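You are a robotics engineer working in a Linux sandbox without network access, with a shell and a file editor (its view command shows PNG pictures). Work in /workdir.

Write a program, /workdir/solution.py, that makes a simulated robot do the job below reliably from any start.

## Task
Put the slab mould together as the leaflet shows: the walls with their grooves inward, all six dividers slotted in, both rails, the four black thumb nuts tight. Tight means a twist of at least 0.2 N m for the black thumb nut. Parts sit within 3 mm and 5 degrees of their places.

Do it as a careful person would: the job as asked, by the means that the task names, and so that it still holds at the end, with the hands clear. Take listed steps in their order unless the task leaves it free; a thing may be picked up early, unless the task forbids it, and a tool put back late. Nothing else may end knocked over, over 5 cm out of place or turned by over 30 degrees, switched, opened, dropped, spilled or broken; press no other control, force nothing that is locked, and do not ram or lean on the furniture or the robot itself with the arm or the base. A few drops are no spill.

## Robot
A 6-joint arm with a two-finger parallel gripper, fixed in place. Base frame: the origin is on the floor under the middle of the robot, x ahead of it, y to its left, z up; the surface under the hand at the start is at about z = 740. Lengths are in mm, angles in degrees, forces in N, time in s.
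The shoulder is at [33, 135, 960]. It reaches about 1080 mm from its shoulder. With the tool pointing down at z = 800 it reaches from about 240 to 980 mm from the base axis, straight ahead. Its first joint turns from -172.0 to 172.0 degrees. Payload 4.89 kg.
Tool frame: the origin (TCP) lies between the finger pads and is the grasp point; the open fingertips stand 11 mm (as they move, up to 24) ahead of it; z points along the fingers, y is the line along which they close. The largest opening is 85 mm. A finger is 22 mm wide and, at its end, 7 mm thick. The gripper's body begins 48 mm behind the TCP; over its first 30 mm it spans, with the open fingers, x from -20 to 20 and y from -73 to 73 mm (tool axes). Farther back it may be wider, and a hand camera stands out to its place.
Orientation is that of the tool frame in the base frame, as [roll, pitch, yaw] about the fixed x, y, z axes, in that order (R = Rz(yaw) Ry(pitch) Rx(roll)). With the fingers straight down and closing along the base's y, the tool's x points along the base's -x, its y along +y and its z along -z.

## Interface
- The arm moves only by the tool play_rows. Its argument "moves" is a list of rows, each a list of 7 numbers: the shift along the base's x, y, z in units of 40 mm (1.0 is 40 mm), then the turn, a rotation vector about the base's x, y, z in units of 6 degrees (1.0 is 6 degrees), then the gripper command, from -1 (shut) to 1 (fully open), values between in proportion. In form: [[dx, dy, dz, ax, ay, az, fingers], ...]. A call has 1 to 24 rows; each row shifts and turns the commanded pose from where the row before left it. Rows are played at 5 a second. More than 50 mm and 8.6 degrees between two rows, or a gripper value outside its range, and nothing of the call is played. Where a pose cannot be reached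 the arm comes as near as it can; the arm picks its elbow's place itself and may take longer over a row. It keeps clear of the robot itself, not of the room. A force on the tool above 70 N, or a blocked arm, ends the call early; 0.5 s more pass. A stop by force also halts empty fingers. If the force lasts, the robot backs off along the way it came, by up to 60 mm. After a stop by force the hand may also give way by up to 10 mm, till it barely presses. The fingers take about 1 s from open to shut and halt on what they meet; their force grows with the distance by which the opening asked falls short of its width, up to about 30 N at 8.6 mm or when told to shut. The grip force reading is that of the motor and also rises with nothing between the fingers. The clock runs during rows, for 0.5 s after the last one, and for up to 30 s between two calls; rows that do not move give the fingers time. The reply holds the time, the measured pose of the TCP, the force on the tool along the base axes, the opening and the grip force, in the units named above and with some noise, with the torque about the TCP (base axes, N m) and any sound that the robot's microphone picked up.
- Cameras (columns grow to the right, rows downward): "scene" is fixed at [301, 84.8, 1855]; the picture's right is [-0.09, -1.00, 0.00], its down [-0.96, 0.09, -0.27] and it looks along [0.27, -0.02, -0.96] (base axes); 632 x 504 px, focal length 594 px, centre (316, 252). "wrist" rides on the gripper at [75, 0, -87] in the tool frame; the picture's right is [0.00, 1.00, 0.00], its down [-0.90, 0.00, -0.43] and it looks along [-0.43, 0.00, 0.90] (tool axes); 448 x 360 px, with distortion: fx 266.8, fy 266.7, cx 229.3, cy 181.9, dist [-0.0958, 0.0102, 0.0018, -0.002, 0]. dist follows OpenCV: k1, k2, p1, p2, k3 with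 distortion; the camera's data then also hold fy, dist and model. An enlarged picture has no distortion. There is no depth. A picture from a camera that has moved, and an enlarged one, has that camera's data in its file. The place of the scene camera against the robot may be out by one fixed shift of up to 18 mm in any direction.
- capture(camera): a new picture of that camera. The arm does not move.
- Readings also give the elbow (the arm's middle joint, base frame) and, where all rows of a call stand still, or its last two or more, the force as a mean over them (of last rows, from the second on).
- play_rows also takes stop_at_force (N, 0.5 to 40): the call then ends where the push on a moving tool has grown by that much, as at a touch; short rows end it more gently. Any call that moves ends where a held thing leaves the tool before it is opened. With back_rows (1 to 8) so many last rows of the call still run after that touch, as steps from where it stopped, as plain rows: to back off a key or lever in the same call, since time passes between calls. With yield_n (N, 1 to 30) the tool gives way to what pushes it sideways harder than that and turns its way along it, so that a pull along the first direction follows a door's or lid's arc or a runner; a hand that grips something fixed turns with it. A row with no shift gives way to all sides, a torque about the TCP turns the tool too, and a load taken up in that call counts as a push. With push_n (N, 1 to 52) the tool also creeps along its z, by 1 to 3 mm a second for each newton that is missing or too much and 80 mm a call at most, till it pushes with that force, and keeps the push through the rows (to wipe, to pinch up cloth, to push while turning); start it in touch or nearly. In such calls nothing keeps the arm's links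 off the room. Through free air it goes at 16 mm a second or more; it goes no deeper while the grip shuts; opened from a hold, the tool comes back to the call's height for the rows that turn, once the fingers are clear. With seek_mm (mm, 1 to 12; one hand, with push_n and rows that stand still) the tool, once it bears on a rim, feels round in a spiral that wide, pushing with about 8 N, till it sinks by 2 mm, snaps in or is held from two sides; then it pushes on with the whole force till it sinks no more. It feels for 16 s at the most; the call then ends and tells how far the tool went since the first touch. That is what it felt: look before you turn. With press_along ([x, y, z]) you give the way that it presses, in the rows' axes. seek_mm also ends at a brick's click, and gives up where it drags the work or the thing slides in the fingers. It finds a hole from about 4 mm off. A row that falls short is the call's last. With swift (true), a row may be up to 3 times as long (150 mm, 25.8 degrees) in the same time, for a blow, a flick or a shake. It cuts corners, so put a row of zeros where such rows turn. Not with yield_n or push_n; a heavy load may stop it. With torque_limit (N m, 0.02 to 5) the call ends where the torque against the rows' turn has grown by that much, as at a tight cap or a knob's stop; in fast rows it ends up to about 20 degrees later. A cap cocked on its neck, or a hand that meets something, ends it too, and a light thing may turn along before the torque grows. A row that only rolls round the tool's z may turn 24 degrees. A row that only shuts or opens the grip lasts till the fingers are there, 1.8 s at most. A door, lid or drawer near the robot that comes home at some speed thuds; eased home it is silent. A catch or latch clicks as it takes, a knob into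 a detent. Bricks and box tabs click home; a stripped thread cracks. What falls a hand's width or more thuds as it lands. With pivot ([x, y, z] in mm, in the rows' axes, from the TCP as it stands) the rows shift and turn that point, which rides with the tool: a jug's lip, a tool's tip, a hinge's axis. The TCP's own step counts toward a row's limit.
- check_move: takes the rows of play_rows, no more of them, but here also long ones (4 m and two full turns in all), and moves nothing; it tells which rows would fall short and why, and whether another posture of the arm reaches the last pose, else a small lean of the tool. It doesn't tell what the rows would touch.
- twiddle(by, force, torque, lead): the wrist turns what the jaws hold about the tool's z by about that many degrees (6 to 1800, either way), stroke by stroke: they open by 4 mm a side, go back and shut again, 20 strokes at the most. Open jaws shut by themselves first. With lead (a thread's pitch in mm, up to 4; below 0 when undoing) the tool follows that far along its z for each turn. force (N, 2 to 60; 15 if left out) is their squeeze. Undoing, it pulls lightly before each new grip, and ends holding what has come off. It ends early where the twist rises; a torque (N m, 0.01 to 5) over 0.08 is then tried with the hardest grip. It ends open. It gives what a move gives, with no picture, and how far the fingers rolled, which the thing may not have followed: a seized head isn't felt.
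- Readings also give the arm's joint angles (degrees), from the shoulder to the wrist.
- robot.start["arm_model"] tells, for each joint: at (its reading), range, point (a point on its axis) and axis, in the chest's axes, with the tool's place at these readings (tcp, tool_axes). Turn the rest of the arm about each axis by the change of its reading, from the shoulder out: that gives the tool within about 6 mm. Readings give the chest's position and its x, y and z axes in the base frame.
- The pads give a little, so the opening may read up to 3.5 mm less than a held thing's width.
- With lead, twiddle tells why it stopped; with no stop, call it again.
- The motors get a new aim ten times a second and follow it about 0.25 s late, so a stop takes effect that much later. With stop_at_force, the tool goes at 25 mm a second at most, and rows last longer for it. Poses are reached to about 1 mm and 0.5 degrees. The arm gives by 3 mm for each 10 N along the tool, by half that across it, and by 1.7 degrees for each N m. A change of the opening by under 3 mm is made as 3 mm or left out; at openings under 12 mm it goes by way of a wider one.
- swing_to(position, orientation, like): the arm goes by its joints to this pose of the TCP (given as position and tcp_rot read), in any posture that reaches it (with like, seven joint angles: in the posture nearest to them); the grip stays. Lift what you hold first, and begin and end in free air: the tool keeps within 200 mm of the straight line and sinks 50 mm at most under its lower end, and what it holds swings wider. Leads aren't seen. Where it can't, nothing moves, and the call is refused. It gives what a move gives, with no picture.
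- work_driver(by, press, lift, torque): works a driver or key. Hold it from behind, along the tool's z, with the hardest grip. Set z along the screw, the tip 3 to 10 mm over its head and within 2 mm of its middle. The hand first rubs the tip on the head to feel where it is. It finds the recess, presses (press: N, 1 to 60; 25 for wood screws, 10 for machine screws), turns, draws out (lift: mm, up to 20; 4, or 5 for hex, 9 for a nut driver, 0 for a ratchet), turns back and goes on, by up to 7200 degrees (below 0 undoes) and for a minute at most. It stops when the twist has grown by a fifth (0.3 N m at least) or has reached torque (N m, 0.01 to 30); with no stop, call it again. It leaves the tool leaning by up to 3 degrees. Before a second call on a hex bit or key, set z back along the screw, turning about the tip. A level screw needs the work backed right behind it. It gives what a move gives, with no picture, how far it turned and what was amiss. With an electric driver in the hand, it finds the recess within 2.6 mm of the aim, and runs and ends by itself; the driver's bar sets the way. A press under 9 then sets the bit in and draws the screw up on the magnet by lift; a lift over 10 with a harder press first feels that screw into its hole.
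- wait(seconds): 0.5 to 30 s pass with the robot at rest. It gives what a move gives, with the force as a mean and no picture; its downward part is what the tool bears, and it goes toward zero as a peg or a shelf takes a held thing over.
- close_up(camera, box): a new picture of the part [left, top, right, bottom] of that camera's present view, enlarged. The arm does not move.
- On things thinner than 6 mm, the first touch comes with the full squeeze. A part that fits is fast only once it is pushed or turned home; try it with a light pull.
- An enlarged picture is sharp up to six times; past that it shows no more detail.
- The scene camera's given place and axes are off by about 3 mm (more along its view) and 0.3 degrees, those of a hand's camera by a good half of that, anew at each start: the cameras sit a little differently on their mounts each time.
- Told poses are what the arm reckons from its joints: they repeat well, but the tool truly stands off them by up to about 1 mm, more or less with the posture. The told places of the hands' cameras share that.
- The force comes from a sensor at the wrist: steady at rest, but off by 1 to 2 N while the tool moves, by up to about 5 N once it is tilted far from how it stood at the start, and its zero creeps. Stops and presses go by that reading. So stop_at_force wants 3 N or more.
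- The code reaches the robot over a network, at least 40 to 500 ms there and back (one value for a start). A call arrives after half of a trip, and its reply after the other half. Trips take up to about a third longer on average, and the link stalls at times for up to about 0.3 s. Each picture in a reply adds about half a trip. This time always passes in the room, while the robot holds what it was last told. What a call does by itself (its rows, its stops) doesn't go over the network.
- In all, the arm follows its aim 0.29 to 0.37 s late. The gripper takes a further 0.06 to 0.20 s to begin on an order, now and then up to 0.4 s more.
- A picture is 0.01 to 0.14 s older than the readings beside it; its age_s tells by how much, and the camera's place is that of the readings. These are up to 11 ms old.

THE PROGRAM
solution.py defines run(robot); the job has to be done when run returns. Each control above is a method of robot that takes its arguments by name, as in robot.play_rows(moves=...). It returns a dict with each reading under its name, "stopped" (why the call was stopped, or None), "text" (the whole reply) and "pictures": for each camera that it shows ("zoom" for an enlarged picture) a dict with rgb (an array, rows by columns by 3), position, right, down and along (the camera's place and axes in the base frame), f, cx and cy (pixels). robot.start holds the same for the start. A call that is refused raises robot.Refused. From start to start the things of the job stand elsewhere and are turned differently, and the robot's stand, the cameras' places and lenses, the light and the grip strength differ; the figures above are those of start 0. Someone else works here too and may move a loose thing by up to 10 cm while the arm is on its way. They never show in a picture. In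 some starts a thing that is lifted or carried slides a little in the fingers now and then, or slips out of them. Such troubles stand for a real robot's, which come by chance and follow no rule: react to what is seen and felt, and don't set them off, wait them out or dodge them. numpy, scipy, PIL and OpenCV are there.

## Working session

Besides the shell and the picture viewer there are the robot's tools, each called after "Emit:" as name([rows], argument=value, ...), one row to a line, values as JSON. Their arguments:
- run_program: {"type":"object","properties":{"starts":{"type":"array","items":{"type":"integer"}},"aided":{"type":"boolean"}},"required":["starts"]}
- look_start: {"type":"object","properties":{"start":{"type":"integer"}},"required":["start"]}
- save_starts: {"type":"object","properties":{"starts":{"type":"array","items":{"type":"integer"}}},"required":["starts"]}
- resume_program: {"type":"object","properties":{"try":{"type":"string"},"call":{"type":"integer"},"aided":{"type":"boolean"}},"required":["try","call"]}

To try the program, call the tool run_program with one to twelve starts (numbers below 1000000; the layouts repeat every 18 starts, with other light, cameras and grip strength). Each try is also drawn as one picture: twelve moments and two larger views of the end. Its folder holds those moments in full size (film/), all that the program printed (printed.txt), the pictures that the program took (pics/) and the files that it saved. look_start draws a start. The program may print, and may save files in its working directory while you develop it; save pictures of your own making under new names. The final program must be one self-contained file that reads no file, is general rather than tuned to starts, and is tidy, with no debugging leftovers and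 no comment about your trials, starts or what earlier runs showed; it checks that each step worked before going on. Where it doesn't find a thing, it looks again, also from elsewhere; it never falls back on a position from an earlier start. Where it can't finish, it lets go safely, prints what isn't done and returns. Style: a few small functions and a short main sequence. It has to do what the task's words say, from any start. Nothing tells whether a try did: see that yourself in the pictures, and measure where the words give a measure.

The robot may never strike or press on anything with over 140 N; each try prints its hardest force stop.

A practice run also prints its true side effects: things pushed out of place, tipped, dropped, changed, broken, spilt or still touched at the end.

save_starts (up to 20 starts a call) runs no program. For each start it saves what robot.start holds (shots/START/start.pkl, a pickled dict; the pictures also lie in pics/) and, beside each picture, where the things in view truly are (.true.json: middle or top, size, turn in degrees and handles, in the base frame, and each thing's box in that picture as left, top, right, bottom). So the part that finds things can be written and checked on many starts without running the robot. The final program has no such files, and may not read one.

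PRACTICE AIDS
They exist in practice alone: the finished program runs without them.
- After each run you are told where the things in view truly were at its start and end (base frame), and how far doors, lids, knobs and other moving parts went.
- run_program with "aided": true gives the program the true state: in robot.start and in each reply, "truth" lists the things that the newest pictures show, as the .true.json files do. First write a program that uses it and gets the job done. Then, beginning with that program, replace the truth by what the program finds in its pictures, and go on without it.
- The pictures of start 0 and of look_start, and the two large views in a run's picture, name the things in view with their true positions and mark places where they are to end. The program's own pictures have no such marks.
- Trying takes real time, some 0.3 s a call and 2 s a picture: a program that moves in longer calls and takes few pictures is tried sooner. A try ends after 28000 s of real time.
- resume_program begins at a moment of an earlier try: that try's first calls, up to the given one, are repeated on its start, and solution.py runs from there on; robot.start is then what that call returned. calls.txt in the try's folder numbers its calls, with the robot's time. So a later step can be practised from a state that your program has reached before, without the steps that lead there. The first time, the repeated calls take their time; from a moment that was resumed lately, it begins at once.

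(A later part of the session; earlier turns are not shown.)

```bash
cd /workdir; sed -n 900,1250p solution.py
```

```text
        ways = itertools.product((0, 180), [best], range(-24, 25, 4), (-3, 0, 3))
    for side, along, pitch, roll in ways:
        handy = abs(pitch) <= (0 if shape is NUT else 12 if shape in WALLS else 24) and abs(along - best) <= 20
        before, after = (tool_on(width, depth, side, along, pitch, turn) for turn in (roll, 0))
        yield Grip(abs(along - best) / 15 + abs(pitch) / 5 + abs(roll) / 3, before, after, width, handy)


def grabs_of(shape, T):
    """The ways to get hold of a box at T by any pair of its long faces."""
    alongs = np.arange(-4, 5) * shape.size[0] / 10
    for quarter in range(4):
        width, height = np.roll(shape.size[1:], quarter)
        face = pose(z=-shape.size[2] / 2, roll=90 * quarter) @ pose(z=height / 2)
        upward = (T @ face)[2, 2]
        rolls = [0] if upward > 0.96 else range(-24, 25, 12)  # a twist would wedge it in a rack
        bites = itertools.product({shape.hold[1], min(shape.hold[1], 11)}, rolls)
        if quarter % 2:
            bites = [(min(height, 5), 0)] + [(14, roll) for roll in (-12, 12) if shape in WALLS]
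        ways = itertools.product(bites, (0, 180), alongs, range(-24, 25, 12)) if upward > 0.2 else ()
        for (depth, roll), side, along, pitch in ways:
            before, after = (face @ tool_on(width, depth, side, along, pitch, turn) for turn in (roll, 0))
            cost = (180 - tilt_of(T @ before)) / 10 + abs(along) / 20 + (abs(pitch) + abs(roll) - depth) / 6
            yield Grip(cost + 4 * (quarter > 0 and along != 0) + 5 * (quarter == 2), before, after, width)


def pinches_of(T):
    """The ways to get hold of a nut at T by its rim; it is best if the hand leans toward the nut's top."""
    head, reaches = apply(T, (0, 0, -5.5)), ((0, 7), (0, 4), (4, 4), (8, 3))
    for yaw, lean, (aside, deep) in itertools.product(range(0, 360, 10), range(-LEAN, LEAN + 1, 14), reaches):
        tool = pose(*head, yaw, lean) @ downward(-aside * np.sign(lean), 0, tip_of(NUT.size[1]) - deep, 0)
        grip = inv(T) @ tool
        if abs(grip[2, 1]) < 0.15:
            yield Grip((180 - tilt_of(grip)) / 3 + (aside - deep) / 4 + 10 * abs(grip[2, 1]), grip, grip, NUT.size[1])


def lie_for(shape, grip):
    """How nearly upright the hand can put down a part that it holds so: the part's turn against the level."""
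    axis = grip[1, :3] if shape is NUT else np.array([1, 0, 0])
    angles = [90] if shape in WALLS + DIVIDERS and abs(grip[1, 2]) > 0.7 else range(0, 181, 2)
    lies = [twist(np.r_[0, 0, 0, sign * angle * axis]) for angle in angles for sign in (1, -1)]
    return max(lies, key=lambda lie: min(tilt_of(lie @ inv(grip)), 179 - LEAN))


def ways_round(shape, seat):
    """The poses in which a part is right in that seat."""
    turns = [0] if shape in WALLS else range(0, 360, 30 if shape is NUT else 180)
    return [seat @ pose(yaw=turn) for turn in turns]


def seat_between(seat, mates):
    """The seat, moved into line with the cuts of two parts that are in place, less what their play can take up."""
    ends = []
    for shape, place in mates:
        y = shape.size[1] / 2 - shape.deep if shape.deep else 0
        cuts = apply(inv(seat) @ place, [(x, y, 0) for x, _ in shape.cuts])
        ends.append(cuts[abs(cuts[:, 1]).argmin(), :2])
    if len(ends) < 2:
        return seat
    a, b = sorted(ends, key=lambda end: end[0])
    off = np.r_[(a + b) / 2, 0, bearing_of(b - a)]
    play = np.array((0.3, 0.5, 0, 1.4) if mates[0][0] is LONG_DIVIDER else (0.5, 0.2, 0, 0))
    return seat @ pose(*off - np.clip(off * (1, 1, 1, 0.5), -play, play))


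def way_round(start, end):
    """The corners to go by from start to end, in the mould's frame, so as not to pass over its cells."""
    corners = np.array([(150, 125), (-150, 125), (-150, -125), (150, -125)])

    def length(vias):
        path = np.vstack([np.linspace(a, b, 30) for a, b in zip([start, *vias], [*vias, end])])
        return norm(np.diff(path, axis=0), axis=1).sum() + 100 * (abs(path) < (114, 90)).all(1).sum()

    return min((vias for count in range(3) for vias in itertools.permutations(corners, count)), key=length)


# ---------------------------------------------------------------- what is where

class Bench:
    """Keeps track of the things on the bench, and takes the hand among them."""

    def __init__(self, robot):
        self.arm = Arm(robot)
        self.room = self.board = self.base = self.plane = None
        self.loose, self.placed, self.lost, self.stands, self.snags = [], [], [], [], []
        self.held, self.astray, self.sweeps = None, False, 0

    def parts(self):
        return self.loose + [(shape, self.base @ place) for shape, place in self.placed]

    def obstacles(self, flat=False):
        """All that is in the way, as (boxes, pose). For what lies flat, the bench's edge replaces its top."""
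        fixed = [(FRONT_BOXES, self.board) if flat else BENCH, (BOARD_BOXES, self.board), (ROOM_BOXES, self.room)]
        return fixed + self.stands + [(BASE_BOXES, self.base)] + [(shape.hull, T) for shape, T in self.parts()]

    def lane(self, T):
        """T, moved until what the hand holds can turn there clear of the robot, the leaflet and the side wall."""
        body, leaflet = (330.0, 30.0) if self.held is NUT else (385.0, 135.0)
        T = pose(*unit(T[:2, 3]) * max(0.0, body - norm(T[:2, 3]))) @ T
        forward = max(0.0, leaflet + apply(inv(self.board), T[:3, 3])[1])
        inward = max(0.0, 175.0 - apply(inv(self.room), T[:3, 3])[0])
        return pose(*(inward * self.room[:3, 0] - forward * self.board[:3, 1])) @ T

    def route(self, goal):
        start = self.lane(above(self.arm.pose))
        return [above(self.arm.pose), start, *map(self.lane, self.arm.between(start, self.lane(goal))), goal]

    def travel(self, goal):
        self.arm.move(*self.route(goal), rest=3)

    def gets_to(self, tool):
        """Whether the arm can come down to that pose."""
        arm, overs = self.arm, (above(tool), above(tool @ pose(z=-APPROACH)))
        if not all(map(arm.reaches, (tool, *overs))):
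            return False
        far = min(norm(tool[:2, 3]), norm(arm.joints(overs[1])[2][:2])) > 480
        return far or all(arm.clears(self.route(overs[1]) + on) for on in ([], [tool]))

    def admits(self, tool):
        """Whether it can do so with its wrist clear of everything."""
        wrist = np.vstack([self.arm.wrist(T) for T in (above(tool), tool)])
        return clearance(wrist, self.obstacles()) > 48 and self.gets_to(tool)

    def room_for(self, tool, opening):
        """How much room there is round the hand just short of that pose."""
        return clearance(apply(tool @ pose(z=-2.5), hand_points(opening)), self.obstacles())

    def bears(self, shape, T):
        """Whether there is something for both ends of a part at T to rest on."""
        half = grid_over(shape.hull[0] * [(0, 1, 1), (1, 1, 1)], 5)
        return all(clearance(apply(T @ pose(yaw=turn), half), self.obstacles()) < 10 for turn in (0, 180))

    def spots(self, shape):
        """Poses on the bench where a part could stand by itself, the roomiest and nearest first."""
        half, taken, found = shape.size[0] / 2, self.obstacles(flat=True), []
        footprint = grid_over([(-half, -20, 5), (half, 20, 5)], 25)
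        for x, y, turn in itertools.product(range(-400, 401, 50), range(-480, -150, 40), (90, 0)):
            spot = apply(self.board, (x, y, 0))
            T = pose(*spot, bearing_of(spot - self.arm.foot) + turn)
            room = min(clearance(apply(T, footprint), taken), 70)
            cost = norm(spot - self.arm.pose[:3, 3]) / 20 + abs(norm(spot[:2]) - 600) / 10 - room - turn / 10
            found += [(cost, T), (cost, T @ pose(yaw=180))] if room > 15 else []
        return [T for _, T in sorted(found, key=lambda one: one[0])]

    def find_leaflet(self):
        """Looks out over the bench for the leaflet, which tells how the bench runs and where its back is."""
        arm, views = self.arm, []
        arm.move(raised(arm.pose, 1080 - arm.pose[2, 3]), rest=0)
        for bearings in ((-45, -15, 15), (0, -30, -60)):
            for bearing in bearings:
                goal = pose(*arm.foot[:2], 0, bearing) @ pose(430, 0, 1080, 0, -28) @ downward(0, 0, 0, 180)
                arm.move(*arm.between(arm.pose, goal), rest=3)
                views.append(arm.glance())
            arm.grey[:] = grey_of(views)
            for merit, T in candidates(LEAFLET, views, pose(*(arm.foot + (700, -200, 0)), -100), 500, 70):
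                if merit > 0.6 and apply(inv(T), arm.foot)[1] < -450:
                    self.board = T @ pose(0, -LEAFLET.size[1] / 2)
                    self.room = self.board @ pose(-490, 190)
                    return
        raise Stuck('the leaflet does not show')

    def hover(self, spot):
        """Takes the hand as nearly above that pose as its reach and the room allow; says whether it could."""
        back = bearing_of(apply(self.board, (50, -470, 0)) - spot[:3, 3] if norm(spot[:2, 3]) > 400 else spot[:3, 3])
        for lean, turn in itertools.product(range(0, 51, 5), (0, 25, -25)):
            T = pose(*spot[:2, 3], TABLE, back, lean) @ downward(0, 0, 280, yaw_of(spot) + turn - back)
            hand = T @ pose(z=-120 * (lean > 25))
            if self.arm.reaches(T) and norm(T[:2, 3]) > 385 and np.allclose(self.lane(hand), hand):
                self.travel(T)
                return True
        return False

    def circle(self, T, radius):
        """Takes the hand to four places round T, looking inward; yields at each."""
        places = [level(T, TABLE) @ pose(yaw=turn) @ pose(radius) for turn in (0, 90, 180, 270)]
        places.sort(key=lambda place: wrap(yaw_of(place) - bearing_of(self.arm.foot - T[:3, 3])))
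        return filter(self.hover, places)

    def sweep(self):
        """Wide pictures of the workplace, out along its back and home along its front; each time from new places."""
        shift, self.sweeps = (0, 40, -30)[self.sweeps % 3], self.sweeps + 1
        xs = np.arange(-460, 500, 135) + shift
        stops = [pose(x, -80 + shift) for x in xs] + [pose(x, -370 - shift, 0, 180) for x in xs[::-1]]
        return [self.arm.glance() for stop in stops if self.hover(self.board @ stop)]

    def find_side_wall(self, views):
        for merit, T in candidates(SEAM, views, self.board @ pose(-580, -200, 0, -90), 120, 8):
            if merit > 1.5:
                seam = T @ pose(0, -2, 0, 90)
                self.room = seam @ pose(0, apply(inv(seam), self.board[:3, 3])[1] + 190)
                return

    def find_base(self, views):
        """Finds the base by its floor, or by a long wall once that is covered."""
        near = self.board @ pose(0, -280) if self.base is None else self.base
        guesses = [T for _, T in candidates(BASE, views, near, 400)[:4]]
        if len(self.placed) > 1:
            guesses += [T @ pose(0, y, -45) for _, T in candidates(RIM, views, near, 300)[:3] for y in (-91, 91)]
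        for T in guesses:
            T = min((T, T @ pose(yaw=180)), key=lambda way: abs(wrap(yaw_of(way) - yaw_of(near))))
            T, share = confirm(alone(BASE) + self.placed, T, views, [])
            if share > 0.55:
                self.base = level(T, FLOOR)
                return True
        return False

    def find_parts(self, views):
        """Lists the parts as they are laid out, and the stands that they lie on; says whether that is all of them."""
        for shape, seats, *_ in STEPS:
            for _, T in candidates(shape, views, self.board @ pose(0, -200), 660):
                wanted = len(seats) > sum(kind is shape for kind, _ in self.loose)
                on_bench = apply(inv(self.board), T[:3, 3])[1] > -590
                if wanted and on_bench and not any(covers(kind, K, T) for kind, K in self.loose + [(BASE, self.base)]):
                    T, share = confirm(alone(shape), T, views, [(BOARD_BOXES, self.board)])
                    if share > (0.6 if shape is NUT else 0.52):
                        self.loose.append((shape, T))
        self.stands = [(STAND_BOXES[shape], level(T, TABLE)) for shape, T in self.loose if shape in STAND_BOXES]
        return len(self.loose) == len(SEATS)

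    def calibrate(self):
        """Finds how the hand camera truly sits, from views of the base that have to agree."""
        arm, corners, shots, pairs = self.arm, grid_over(BASE.hull[0])[1::2], [], []
        for turn, aside in ((-130, 0), (-70, -60), (0, 60), (0, -60), (70, 60), (130, 0)):
            yaw = bearing_of(arm.foot - self.base[:3, 3]) + turn
            self.travel(downward(*self.base[:2, 3], 985, yaw) @ pose(65, aside))
            read = arm.pose
            views = arm.look(alone(BASE), self.base, arm.fingers(), margin=20)
            pairs.append((read, views[0].told))
            T, share = find(alone(BASE), self.base, views, arm.fingers(), 8.0, (9, 9, 9, 1, 1, 3))
            if share > 0.6:
                shots.append((views[0].told, apply(inv(views[0].pose) @ T, corners)))

        def misses(v):
            rows = [v[:6] / [3, 3, 3, 0.3, 0.3, 0.3] * 0.1, v[8:9] * 10]
            for told, seen in shots:
                p = apply(inv(told @ twist(v[:6])) @ self.base @ twist(v[6:]), corners)
                rows.append(((p[:, :2] / p[:, 2:] - seen[:, :2] / seen[:, 2:]) * seen[:, 2:]).ravel())
            return np.concatenate(rows)

        while len(shots) >= 4:
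            v = least_squares(misses, np.zeros(12), loss='soft_l1', f_scale=0.3).x
            worst = abs(misses(v)[7:]).reshape(len(shots), -1).max(1)
            if worst.max() < 0.8:
                arm.fix[:] = twist(v[:6])
                self.base = self.plane = self.base @ twist(v[6:])
                arm.agree(pairs)
                return True
            del shots[worst.argmax()]
        return False

    def survey(self):
        self.find_leaflet()
        for _ in range(3):
            views = self.sweep()
            self.find_side_wall(views)
            if (self.plane is not None or self.find_base(views) and self.calibrate()) and self.find_parts(views):
                return
        if self.plane is None:
            raise Stuck('the base does not show')

    def hunt(self, shape, near):
        """Finds a lost part, however it lies: first round about where it was last, then all over the bench."""
        arm, turn = self.arm, pose(yaw=yaw_of(self.board) - yaw_of(near))
        others = [(kind.hull, T) for kind, T in self.parts() if kind.colour != shape.colour]
        leaflets = [(BOARD_BOXES, self.board), (ROOM_BOXES[3:], self.room)]
        for attempt in range(4):
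            alike = [(kind.hull, T) for kind, T in self.parts() if kind.colour == shape.colour]
            alike += [stand for stand in self.stands if shape is RAIL and stand[0] is not STAND_BOXES[RAIL]]
            if attempt < 2:  # shade in the cells is as black as a nut, and what the fingers keep missing isn't there
                alike += [(CELL_BOXES, self.base)] * (shape is NUT) + [(shape.hull, near)] * (len(self.snags) % 5 == 4)

            def shots(views, ignored):
                return [(view, evidence(shape, view, self.room, alike + ignored, others)) for view in views]

            if attempt % 2:
                wide, middle, radius = self.sweep(), self.board @ pose(0, -200), 600
            else:
                wide, middle, radius = [arm.glance() for _ in self.circle(level(near, TABLE) @ turn, 30)], near, 180
            for _ in range(2 if wide else 0):
                T = guess(shape, shots(wide, leaflets), middle[:3, 3], radius)
                aside = 100 - max(apply(T, shape.hull[0])[:, 2].mean() - TABLE - 20, 0) / 1.6
                looks = [arm.look(alone(shape), T, arm.fingers(), margin=25) for _ in self.circle(T, aside)]
                T, merit = refine(shape, T, shots(sum(looks, []), [] if shape in WALLS else leaflets))
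                if merit > (0.6, 0.6, 0.4, 0.3)[attempt] * len(looks) * shape.size[:2].prod() and self.bears(shape, T):
                    return squared(shape, right_way_up(shape, T, sum(looks, []), near, arm.gripped_at))
                alike.append((shape.hull, T))
        raise Stuck('one %s is nowhere to be seen' % shape.name)

    def sight_mould(self, blockers, kinds=(), everything=False):
        """Finds the base from where the hand stands, by its own edges and those of the given kinds of parts."""
        pieces = alone(BASE) + [part for part in self.placed if part[0] in kinds]
        views = self.arm.look(alone(BASE) + self.placed if everything else pieces, self.base, blockers)
        blockers = blockers + [(s.boxes, self.base @ place) for s, place in self.placed if s not in kinds]
        T = self.plane @ level(inv(self.plane) @ self.base, 0)
        T, share = find(pieces, T, views, blockers, 4.0, (2, 2, 0.3 if everything else 0.04, 0.01, 0.01, 1))
        self.astray = share < (0.55 if everything else 0.4)
        if self.astray:
            raise Trouble('the mould is not where it was')
        self.base = T
        return views

    def inspect(self):
        """Measures just where the parts sit that others are slotted into."""
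        arm, home = self.arm, bearing_of(self.arm.foot - self.base[:3, 3])
        yaw = min((yaw_of(self.base) + k for k in (-90, 90)), key=lambda a: abs(wrap(a - home)))
        self.travel(downward(*self.base[:2, 3], 995, yaw) @ pose(25))
        views = self.sight_mould(arm.fingers(), everything=True)
        for k, (shape, place) in enumerate(self.placed):
            blockers = arm.fingers() + [(s.boxes, self.base @ p) for s, p in self.placed if p is not place]
            T, share = find(alone(shape), self.base @ place, views, blockers, 1.5, (0.5, 0.5, 0.02, 0.02, 0.01, 0.3))
            if share > 0.55:
                self.placed[k] = shape, inv(self.base) @ T


# ---------------------------------------------------------------- taking parts up and putting them down

class Handler(Bench):
    """held is the kind of part in the fingers. gripped is its pose in the tool's frame as taken, grip as last seen."""

    grip, gripped, unsure = None, None, False

    def holding(self):
        return self.held is not None and self.arm.state['grip_width'] > 2.0

    def choose(self, shape, T, grips, goals=()):
        """The handiest of those grips on the part at T, away from earlier snags. A handy one has to reach a goal."""
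        arm, best = self.arm, Grip(np.inf, None, None, 0)
        for grip in sorted(grips, key=lambda one: one.cost):
            if grip.cost >= best.cost:
                break
            tool = T @ grip.before
            if arm.reaches(tool):
                room = self.room_for(tool, grip.opening)
                handy = grip.handy and any(arm.reaches(goal @ grip.after) for goal in goals)
                cost = grip.cost + 5 * bool(goals and not handy) + abs(arm.joints(tool)[1]) / 1000
                cost += max(0, 6 - room) + 20 * (room < 1.5)
                cost += sum(max(0, 8 - norm(grip.tips(T)[:, None] - tips, axis=2).min() / 5) for tips in self.snags)
                if cost < best.cost and self.admits(tool):
                    best = grip._replace(cost=cost, handy=handy)
        if best.before is None:
            raise Trouble('there is no way to grip the %s' % shape.name)
        return best

    def sight_loose(self, shape, T):
        """Finds an upright part closely from where the hand stands, and for a wall which side its grooves are on."""
        arm, sigma = self.arm, (5, 5, 0.05, 0.1, 0.1, 0.01) if shape is NUT else (5, 5, 0.4, 0.1, 0.1, 3)
        blockers, middle = arm.fingers() + [(kind.boxes, K) for kind, K in self.parts()], pose(z=-shape.size[2] / 2)
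        views = arm.look(alone(shape), T, blockers, margin=20)
        found, share = find(alone(shape), T, views, blockers, 8.0, sigma)
        if shape in DIVIDERS and share < 0.9:  # it may lean, and its rack may have shifted
            leans = [T @ middle @ pose(roll=roll) @ inv(middle) for roll in (0, -6, 6)]
            fits = [find(alone(shape), lean, views, blockers, 15.0, (5, 5, 0.4, 2, 0.1, 3)) for lean in leans]
```

```bash
cd /workdir; sed -n 1250,1600p solution.py
```

```text
            fits = [find(alone(shape), lean, views, blockers, 15.0, (5, 5, 0.4, 2, 0.1, 3)) for lean in leans]
            found, share = max(fits, key=lambda one: one[1])
            found = level(found @ middle, found[2, 3])
        if shape in WALLS and share > 0.5:
            found = min((found, found @ pose(yaw=180)), key=lambda way: filled(shape, way, views))
            found, share = find(alone(shape), found, views, blockers, 2.0, sigma)
        if share < (0.55 if shape is NUT else 0.7) or shape is NUT and collar_shows(found, views):
            raise Trouble('the %s is not as it was' % shape.name)
        return found

    def sight_held(self):
        """Finds how the part sits in the fingers; says whether it has slid since the last look."""
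        arm, shape, blockers = self.arm, self.held, self.arm.fingers()
        views = arm.look(alone(shape), arm.pose @ self.gripped, blockers, margin=25)
        T, share = find_slid(shape, arm.pose @ self.gripped, arm.pose[:3, 3], views, blockers)
        self.unsure = share < 0.72 or collar_shows(T, views) if shape is NUT else share < 0.4
        if self.unsure or not self.holding():
            arm.grip(0.0)
            raise Trouble('the %s does not show in the fingers' % shape.name)
        change, self.grip = untwist(inv(arm.pose @ self.grip) @ T), inv(arm.pose) @ T
        return (abs(change[::2]) > (0.6, 3.5, 0.8)).any()

    def take(self, shape, T, grip, beyond=0.0):
        """Closes the fingers on the lost part at T. They go that far beyond the grip, or down to what it lies on."""
        arm, tool = self.arm, T @ grip.before
        arm.opening, start = grip.opening, tool @ pose(z=-APPROACH)
        if norm(untwist(inv(arm.pose) @ above(start)) / (100, 100, 100, 15, 15, 15)) > 1:
            self.travel(above(start))
        arm.move(above(start))
        self.snags.append(grip.tips(T))
        if not (arm.feel(start, step=5.0) and arm.feel(tool @ pose(z=-4), step=4.0)):
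            raise Trouble('the fingers met something')
        if not arm.move(tool @ pose(z=beyond), step=1.0, stop_at_force=4):
            arm.move(arm.pose @ pose(z=-2.2))
        arm.locate()
        off = untwist(inv(tool) @ arm.pose)
        self.grip = self.gripped = inv(grip.after @ twist(off * [1, 0, 1, 0, 1, 0]))
        width = arm.grip(grip.width - 10 if grip.width > 40 else 0.0)
        if abs(width - grip.width) > 2.5:
            arm.grip(grip.opening)
            raise Trouble('the fingers missed the %s' % shape.name)
        self.held, self.unsure, self.snags, arm.opening = self.lost.pop()[0], False, [], 0.0

    def pick(self, shape, seat):
        """Lifts the nearest loose part of that kind; says whether it can be seated as it is held."""
        arm, goals, grips = self.arm, ways_round(shape, self.base @ seat), list(grips_of(shape))
        found = sorted((norm((T - self.base)[:2, 3]), k) for k, (kind, T) in enumerate(self.loose) if kind is shape)
        self.lost.append(self.loose.pop(found[0][1]) if found else (shape, self.base))
        if not found:
            raise Trouble('one %s is missing' % shape.name)
        T = self.lost[-1][1]
        grip = self.choose(shape, T, grips, goals)
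        arm.opening = grip.opening
        self.travel(above(T @ grip.before))
        T = self.sight_loose(shape, T)
        grip = self.choose(shape, T, grips, goals)
        self.take(shape, T, grip)
        self.lift()
        return grip.handy

    def lift(self):
        """Raises the part just taken. A long wall that then hangs askew would sweep the bench, so it goes back."""
        arm, start = self.arm, self.arm.pose
        arm.move(raised(start, 30), step=10.0, rest=0)
        if self.held is LONG_WALL:
            arm.move(above(start))
            with suppress(Trouble):
                self.sight_held()
        if self.unsure:
            arm.feel(start, step=5.0)
            self.lost.append((self.held, start @ self.grip))
            self.release()
            raise Trouble('it has slipped in the fingers')

    def release(self):
        arm, self.held = self.arm, None
        arm.grip(arm.state['grip_width'] + 12)
        arm.move(arm.pose @ pose(z=-38), step=12.0, rest=0)

    def set_down(self):
        """Puts the held part on a clear spot of the bench, as nearly upright as the hand can."""
        arm, shape, height = self.arm, self.held, self.held.size[2]
        lie = lie_for(shape, self.grip) @ pose(z=height / 2)
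        lie, upright = raised(lie, -apply(lie, grid_over(shape.hull[0]))[:, 2].min()), tilt_of(lie) < 1
        for tool in (spot @ lie @ inv(self.grip) for spot in self.spots(shape)):
            if self.room_for(raised(tool, 20), 60) > 8 and self.admits(tool):
                break
        else:
            raise Stuck('there is no room to put the %s down' % shape.name)
        self.travel(above(tool))
        arm.move(raised(tool, 35))
        if not self.holding():
            raise Trouble('the %s has left the fingers' % shape.name)
        arm.feel(raised(tool, -15), step=2.0, force=4)
        sunk = TABLE + height - shape.hold[1] - arm.lowest
        loosen = upright and (sunk > 8 or shape in DIVIDERS)
        if loosen or not upright:
            arm.move(raised(arm.pose, 1.5))
        if loosen:  # it finds its feet between the fingers, which then steady it by its top
            arm.grip(max(13.0, shape.size[1] + 5))
            arm.feel(raised(arm.pose, sunk - 1.5), step=5.0)
            arm.grip(0.0)
        if upright and not self.unsure:
            self.loose.append((shape, level(arm.pose @ self.grip, TABLE + height)))
        else:
            self.lost.append((shape, arm.pose @ self.grip))
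        self.release()

    def topple(self):
        """A part held by its top and bottom falls over between the fingers as they open, pointing a little upward."""
        arm, shape, height = self.arm, self.held, self.held.size[2]
        swing, gap = {LONG_WALL: (120, 22), END_WALL: (115, 22)}.get(shape, (103, 12))
        x, y, _ = apply(inv(self.board), arm.foot)
        spot = apply(self.board, (x, y + 400, 180 - 242 * np.cos(np.radians(swing))))
        place = pose(*spot, arm.joints(downward(*spot, 0))[0])
        ways = [[place @ pose(pitch=pitch) @ downward(0, 0, 0, side) for pitch in (0, swing)] for side in (90, -90)]
        down, up = max(ways, key=lambda way: (way[1] @ self.grip)[2, 2])
        self.travel(down)
        arm.move(*arm.between(arm.pose, up))
        arm.grip(height + gap)
        width = arm.grip(0.0)
        if width < height - 5:
            falls = [self.grip @ pose(z=-height, roll=roll) @ pose(z=height) for roll in (90, -90)]
            self.grip = min(falls, key=lambda T: T[2, 2])
            self.grip[1, 3] = 0
        arm.move(*arm.between(arm.pose, down))

    def drag(self, shape, T):
        """Presses the shut fingers on a part that they can't grip where it lies, and draws it into the open."""
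        arm, points = self.arm, apply(T, grid_over(shape.hull[0], 12))
        shift, middle = way_out(points, yaw_of(T), self.obstacles(flat=True)), points.mean(0)
        self.snags.append(middle[None])
        if middle[2] > TABLE + 25:
            raise Trouble('the %s is hard to get at' % shape.name)
        over = pose(*middle[:2], points[:, 2].max() + 10, bearing_of(middle - arm.foot))
        tools = [over @ pose(pitch=-lean) @ downward(0, 0, tip_of(0), yaw)
                 for lean in range(0, LEAN + 1, 14) for yaw in range(0, 360, 15)]
        rooms = [(min(self.room_for(pose(*k * shift) @ tool, 0.0) for k in (0, 0.5, 1)), tool) for tool in tools]
        rooms.sort(key=lambda one: -min(one[0], 15) - tilt_of(one[1]) / 4)
        for tool in (tool for room, tool in rooms if room > 1.5 and self.admits(tool)):
            arm.opening = 0.0
            self.travel(above(tool))
            arm.move(raised(tool, 15))
            if not arm.feel(raised(arm.pose, TABLE + 1 - arm.lowest)) and arm.pose[2, 3] < tool[2, 3]:
                arm.move(pose(*shift) @ arm.pose, step=5.0, rest=0, push_n=7, press_along=[0, 0, -1], stop_at_force=20)
            return
        raise Trouble('the %s is out of reach' % shape.name)

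    def retrieve(self, wary):
        """Finds the part lost last. Unless it stands upright, or if wary, puts it where it is easier to take."""
        arm, (shape, near) = self.arm, self.lost[-1]
        T = self.hunt(shape, near)
        self.lost[-1] = shape, T
        if len(self.snags) % 5 == 2:
            return self.drag(shape, T)
        rest = min((TABLE + shape.size[2], shape.rest, FLOOR + shape.size[2]), key=lambda z: abs(z - T[2, 3]))
        if not wary and tilt_of(T) < (15 if shape is NUT else 10) and abs(rest - T[2, 3]) < 4:
            self.loose.append((self.lost.pop()[0], level(T, rest)))
            return
        try:
            grip = self.choose(shape, T, pinches_of(T) if shape is NUT else grabs_of(shape, T))
        except Trouble:
            return self.drag(shape, T)
        self.take(shape, T, grip, beyond=4.0)
        if not arm.feel(raised(arm.pose, 50), step=5.0, force=18):
            self.lost.append((shape, T))
            self.release()
            raise Trouble('the %s is caught' % shape.name)
        arm.move(raised(above(arm.pose), 45), rest=0)
        square = np.allclose(grip.before, grip.after) and abs(inv(self.grip)[0, 3]) < 6
        if shape in WALLS + DIVIDERS and abs(self.grip[1, 2]) > 0.7 and square:
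            self.topple()
        self.set_down()

    def free_hand(self):
        """After a trouble: puts down what the hand still holds, or notes where it lost it, and draws the hand back."""
        arm = self.arm
        if self.holding():
            self.set_down()
        elif self.held:
            self.lost.append((self.held, arm.pose @ self.grip))
            self.held = None
        if arm.pose[2, 3] < CARRY - 30:
            arm.move(arm.pose @ pose(z=-30), step=12.0, rest=0)
        arm.move(above(arm.pose), rest=0)


# ---------------------------------------------------------------- putting the mould together

class Job(Handler):
    def turn_for(self, seat):
        """The way round in which the held part is easiest to bring into the seat."""
        ways = [(way, self.base @ way @ inv(self.grip)) for way in ways_round(self.held, seat)]
        ways.sort(key=lambda way: abs(self.arm.joints(way[1])[1]))
        return next((way for way, tool in ways if self.gets_to(tool)), ways[0][0])

    def aim(self, seat, slide):
        """Holds the part just over its seat. Gives the tool's pose for the seated part."""
        arm, tool = self.arm, self.base @ seat @ inv(self.grip)
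        if self.held is NUT:
            for corner in way_round(apply(inv(self.base), arm.pose[:3, 3])[:2], seat[:2, 3]):
                self.travel(above(pose(*self.base[:3, :2] @ (corner - seat[:2, 3])) @ tool))
            self.travel(above(tool))
            self.sight_held()
        else:
            inward = -unit(self.base[:3, :2] @ seat[:2, 3])
            self.travel(above(pose(*(35 * inward - 30 * tool[:3, 0])) @ tool))
            self.sight_held()
            arm.move(above(pose(*(25 * inward + 25 * tool[:3, 0])) @ tool), rest=3)
        self.sight_mould(arm.fingers() + [(self.held.boxes, arm.pose @ self.grip)], WALLS + (LONG_DIVIDER, RAIL))
        for _ in range(3):
            tool = self.base @ seat @ inv(self.grip)
            arm.move(raised(tool, max(slide + 25, arm.pose[2, 3] - tool[2, 3])), rest=0)
            arm.feel(raised(tool, slide + 7), step=5.0)
            arm.settle(raised(tool, slide + 7))
            if not self.sight_held():
                break
        return tool

    def lower(self, tool, slide):
        """Slides the held part down to that tool pose, feeling round where it catches; says whether it went in."""
        arm = self.arm

        def height():
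            return arm.pose[2, 3] - tool[2, 3]

        for goal, step, force in ((slide - 7, 1.0, 6), (-1, 3.0, 7), (-1, 3.0, 9)):
            if height() > 6 and not arm.feel(raised(arm.pose, goal - height()), step, force) and height() > 8:
                arm.play(arm.still(5), push_n=8, seek_mm=2)
            if height() > slide - 3:
                return False
        if height() > 8 and self.held in (*DIVIDERS, NUT):
            raise Trouble('the %s jams' % self.held.name)
        return True

    def screw(self, seat):
        """Turns the nut under the hand down until it is tight; says whether it is."""
        arm, self.held = self.arm, None
        start = self.base @ seat @ pose(z=5.5) @ inv(self.gripped)
        for _ in range(8):
            arm.read(arm.ask('twiddle', by=1800, lead=1.0, torque=0.35))
            arm.opening, tight = NUT.size[1] + 12, 'torque asked for' in (arm.state['stopped'] or '')
            if tight:
                break
            arm.move(*arm.between(arm.pose, start))
        arm.move(raised(arm.pose, 30), step=12.0, rest=0)
        return tight

    def press_home(self, seat):
        """Presses on the middle of a part with shut fingers; says whether its top is as low as the seat's."""
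        arm, top = self.arm, (self.base @ seat)[:3, 3]
        arm.opening = 0.0
        over = downward(*top + (0, 0, tip_of(0)), yaw_of(arm.pose))
        arm.move(raised(over, max(arm.lowest - top[2], 12)), rest=4)
        for force in (6, 15):
            touched = not arm.feel(raised(arm.pose, top[2] - 9 - arm.lowest), step=2.5, force=force)
            down = touched and abs(arm.lowest - top[2]) < 2.5
            arm.move(raised(arm.pose, 15), rest=0)
            if down:
                return True
        return False

    def fit_part(self, shape, seat, mate, slide):
        """Takes a part of that kind and puts it into the seat."""
        if not self.pick(shape, seat):
            raise Trouble('the %s needs a better grip' % shape.name)
        seat = self.turn_for(seat_between(seat, [part for part in self.placed if part[0] is mate]))
        if not any(self.lower(self.aim(seat, slide), slide) for _ in range(2)):
            raise Trouble('the %s does not go in' % shape.name)
        self.lost.append((shape, self.base @ seat))
        if shape is not NUT:
            self.release()
        elif not self.screw(seat):
            raise Trouble('the nut does not get tight')
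        if not self.press_home(seat):
            raise Trouble('the %s is not down in its seat' % shape.name)
        self.placed.append((self.lost.pop()[0], seat))

    def complete(self, shape, seat, mate, slide):
        """Fills one seat, and sets right whatever goes wrong on the way."""
        for attempt in range(30):
            try:
                self.free_hand()
                if self.astray and not self.find_base(self.sweep()):
                    raise Trouble('the mould does not show')
                if self.lost:
                    self.retrieve(wary=attempt % 6 > 2)
                    continue
                if attempt or mate and self.placed[-1][0] is mate:
                    self.inspect()
                return self.fit_part(shape, seat, mate, slide)
            except Trouble as trouble:
                print('%s: %s' % (shape.name, trouble))
        raise Stuck('the %s will not go into its place' % shape.name)

    def let_go(self):
        """Ends with nothing in the hand, and the hand well clear."""
        for action in (self.free_hand, self.free_hand, lambda: self.arm.move(raised(above(self.arm.pose), 80))):
            with suppress(Trouble, Stuck):
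                action()


def run(robot):
    job = Job(robot)
    try:
        job.survey()
        for step in SEATS:
            job.complete(*step)
        print('The mould is together and its nuts are tight.')
    except Exception as reason:
        print('Stopped: %s. Not in place: %s.' % (reason, ', '.join(step[0].name for step in SEATS[len(job.placed):])))
    job.let_go()
```

```bash
cd /workdir; cp solution.py bak/solution_044.py; cp -r src bak/src_044; cat tmp/e033.txt | head -5; cat tmp/chk.py
```

```text
182 438 -229 -98;L 529 -242 -98;E 421 -345 172;D 412 -227 -98;R 455 -114 -8;L 347 -216 82;E 456 -115 -8;D 466 -235 -98;R 422 -344 -8;C 442 -209 -8;C 436 -253 -8;C 449 -165 -8;C 429 -297 -8;N 547 -128;N 514 -358;N 329 -331
183 479 -216 144;L 533 -143 -36;E 573 -285 -126;D 495 -195 -36;R 572 -285 54;L 425 -290 144;D 463 -239 -36;R 386 -148 54;C 496 -230 -126;C 461 -204 -126;C 532 -256 -126;C 426 -178 -127;N 628 -209;N 331 -223;N 441 -72;N 518 -360
185 648 -154 -174;L 639 -64 6;E 764 -144 -84;D 645 -128 5;R 763 -143 -85;L 657 -245 -174;E 533 -166 95;D 650 -182 5;R 533 -166 -84;C 581 -162 -84;C 626 -158 -84;C 669 -153 -84;C 713 -148 -84;N 773 -236;N 523 -73;N 542 -259
187 559 -195 3;L 563 -286 -177;E 442 -201 93;D 560 -223 3;R 675 -188 -87;L 554 -104 3;E 675 -189 -87;D 557 -169 3;R 443 -200 -87;C 492 -200 -87;C 625 -192 -87;C 536 -196 -87;C 580 -194 -87;N 448 -294;N 680 -282;N 671 -95
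188 417 -186 -6;L 427 -96 -6;E 301 -173 84;D 415 -213 -6;R 302 -174 -96;L 407 -276 174;E 532 -199 -96;D 421 -159 -6;R 532 -198 -96;C 396 -184 -96;C 440 -189 -96;C 352 -179 -96;C 483 -194 -96;N 311 -81;N 522 -291;N 292 -267
import numpy as np,sys
S={'L':[(0,-91,0),(0,91,180)],'E':[(-116,0,-90),(116,0,90)],'D':[(0,-27,0),(0,27,0)],'C':[(x,0,90) for x in(-22,22,-66,66)],'R':[(-116,0,90),(116,0,90)],'N':[(a*116,b*93.5,0) for a in(1,-1) for b in(1,-1)]}
for line in open(sys.argv[1]):
    w=line.split(';'); name,*b=w[0].split(); bx,by,bt=map(float,b); P=[(k.split()[0],*map(float,k.split()[1:])) for k in w[1:]]
    best=None
    for dt in np.arange(-.5,.51,.1):  # turn is told in whole degrees
        a=np.radians(bt+dt); R=np.array([[np.cos(a),np.sin(a)],[-np.sin(a),np.cos(a)]]); out=[]
        for k,x,y,*t in P:
            p=R@(x-bx,y-by); s=min(S[k],key=lambda s:np.hypot(*(p-s[:2]))); e=0 if k=='N' else (t[0]-bt-s[2]+90)%180-90
            way=round(((t[0]-bt-s[2])%360)/180)%2 if k in 'LE' else None
            out.append((np.hypot(*(p-s[:2])),abs(e),k,way,s))
        c=sum(o[0]**2 for o in out)
        if best is None or c<best[0]: best=c,out
    o=best[1]; print(name,'parts',len({(k[2],k[4]) for k in o}),'max mm %.1f (%s)'%(max(o)[0],max(o)[2]),'max deg',max(k[1] for k in o),'wall facing',[k[2]+str(k[3]) for k in o if k[3] is not None])
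```

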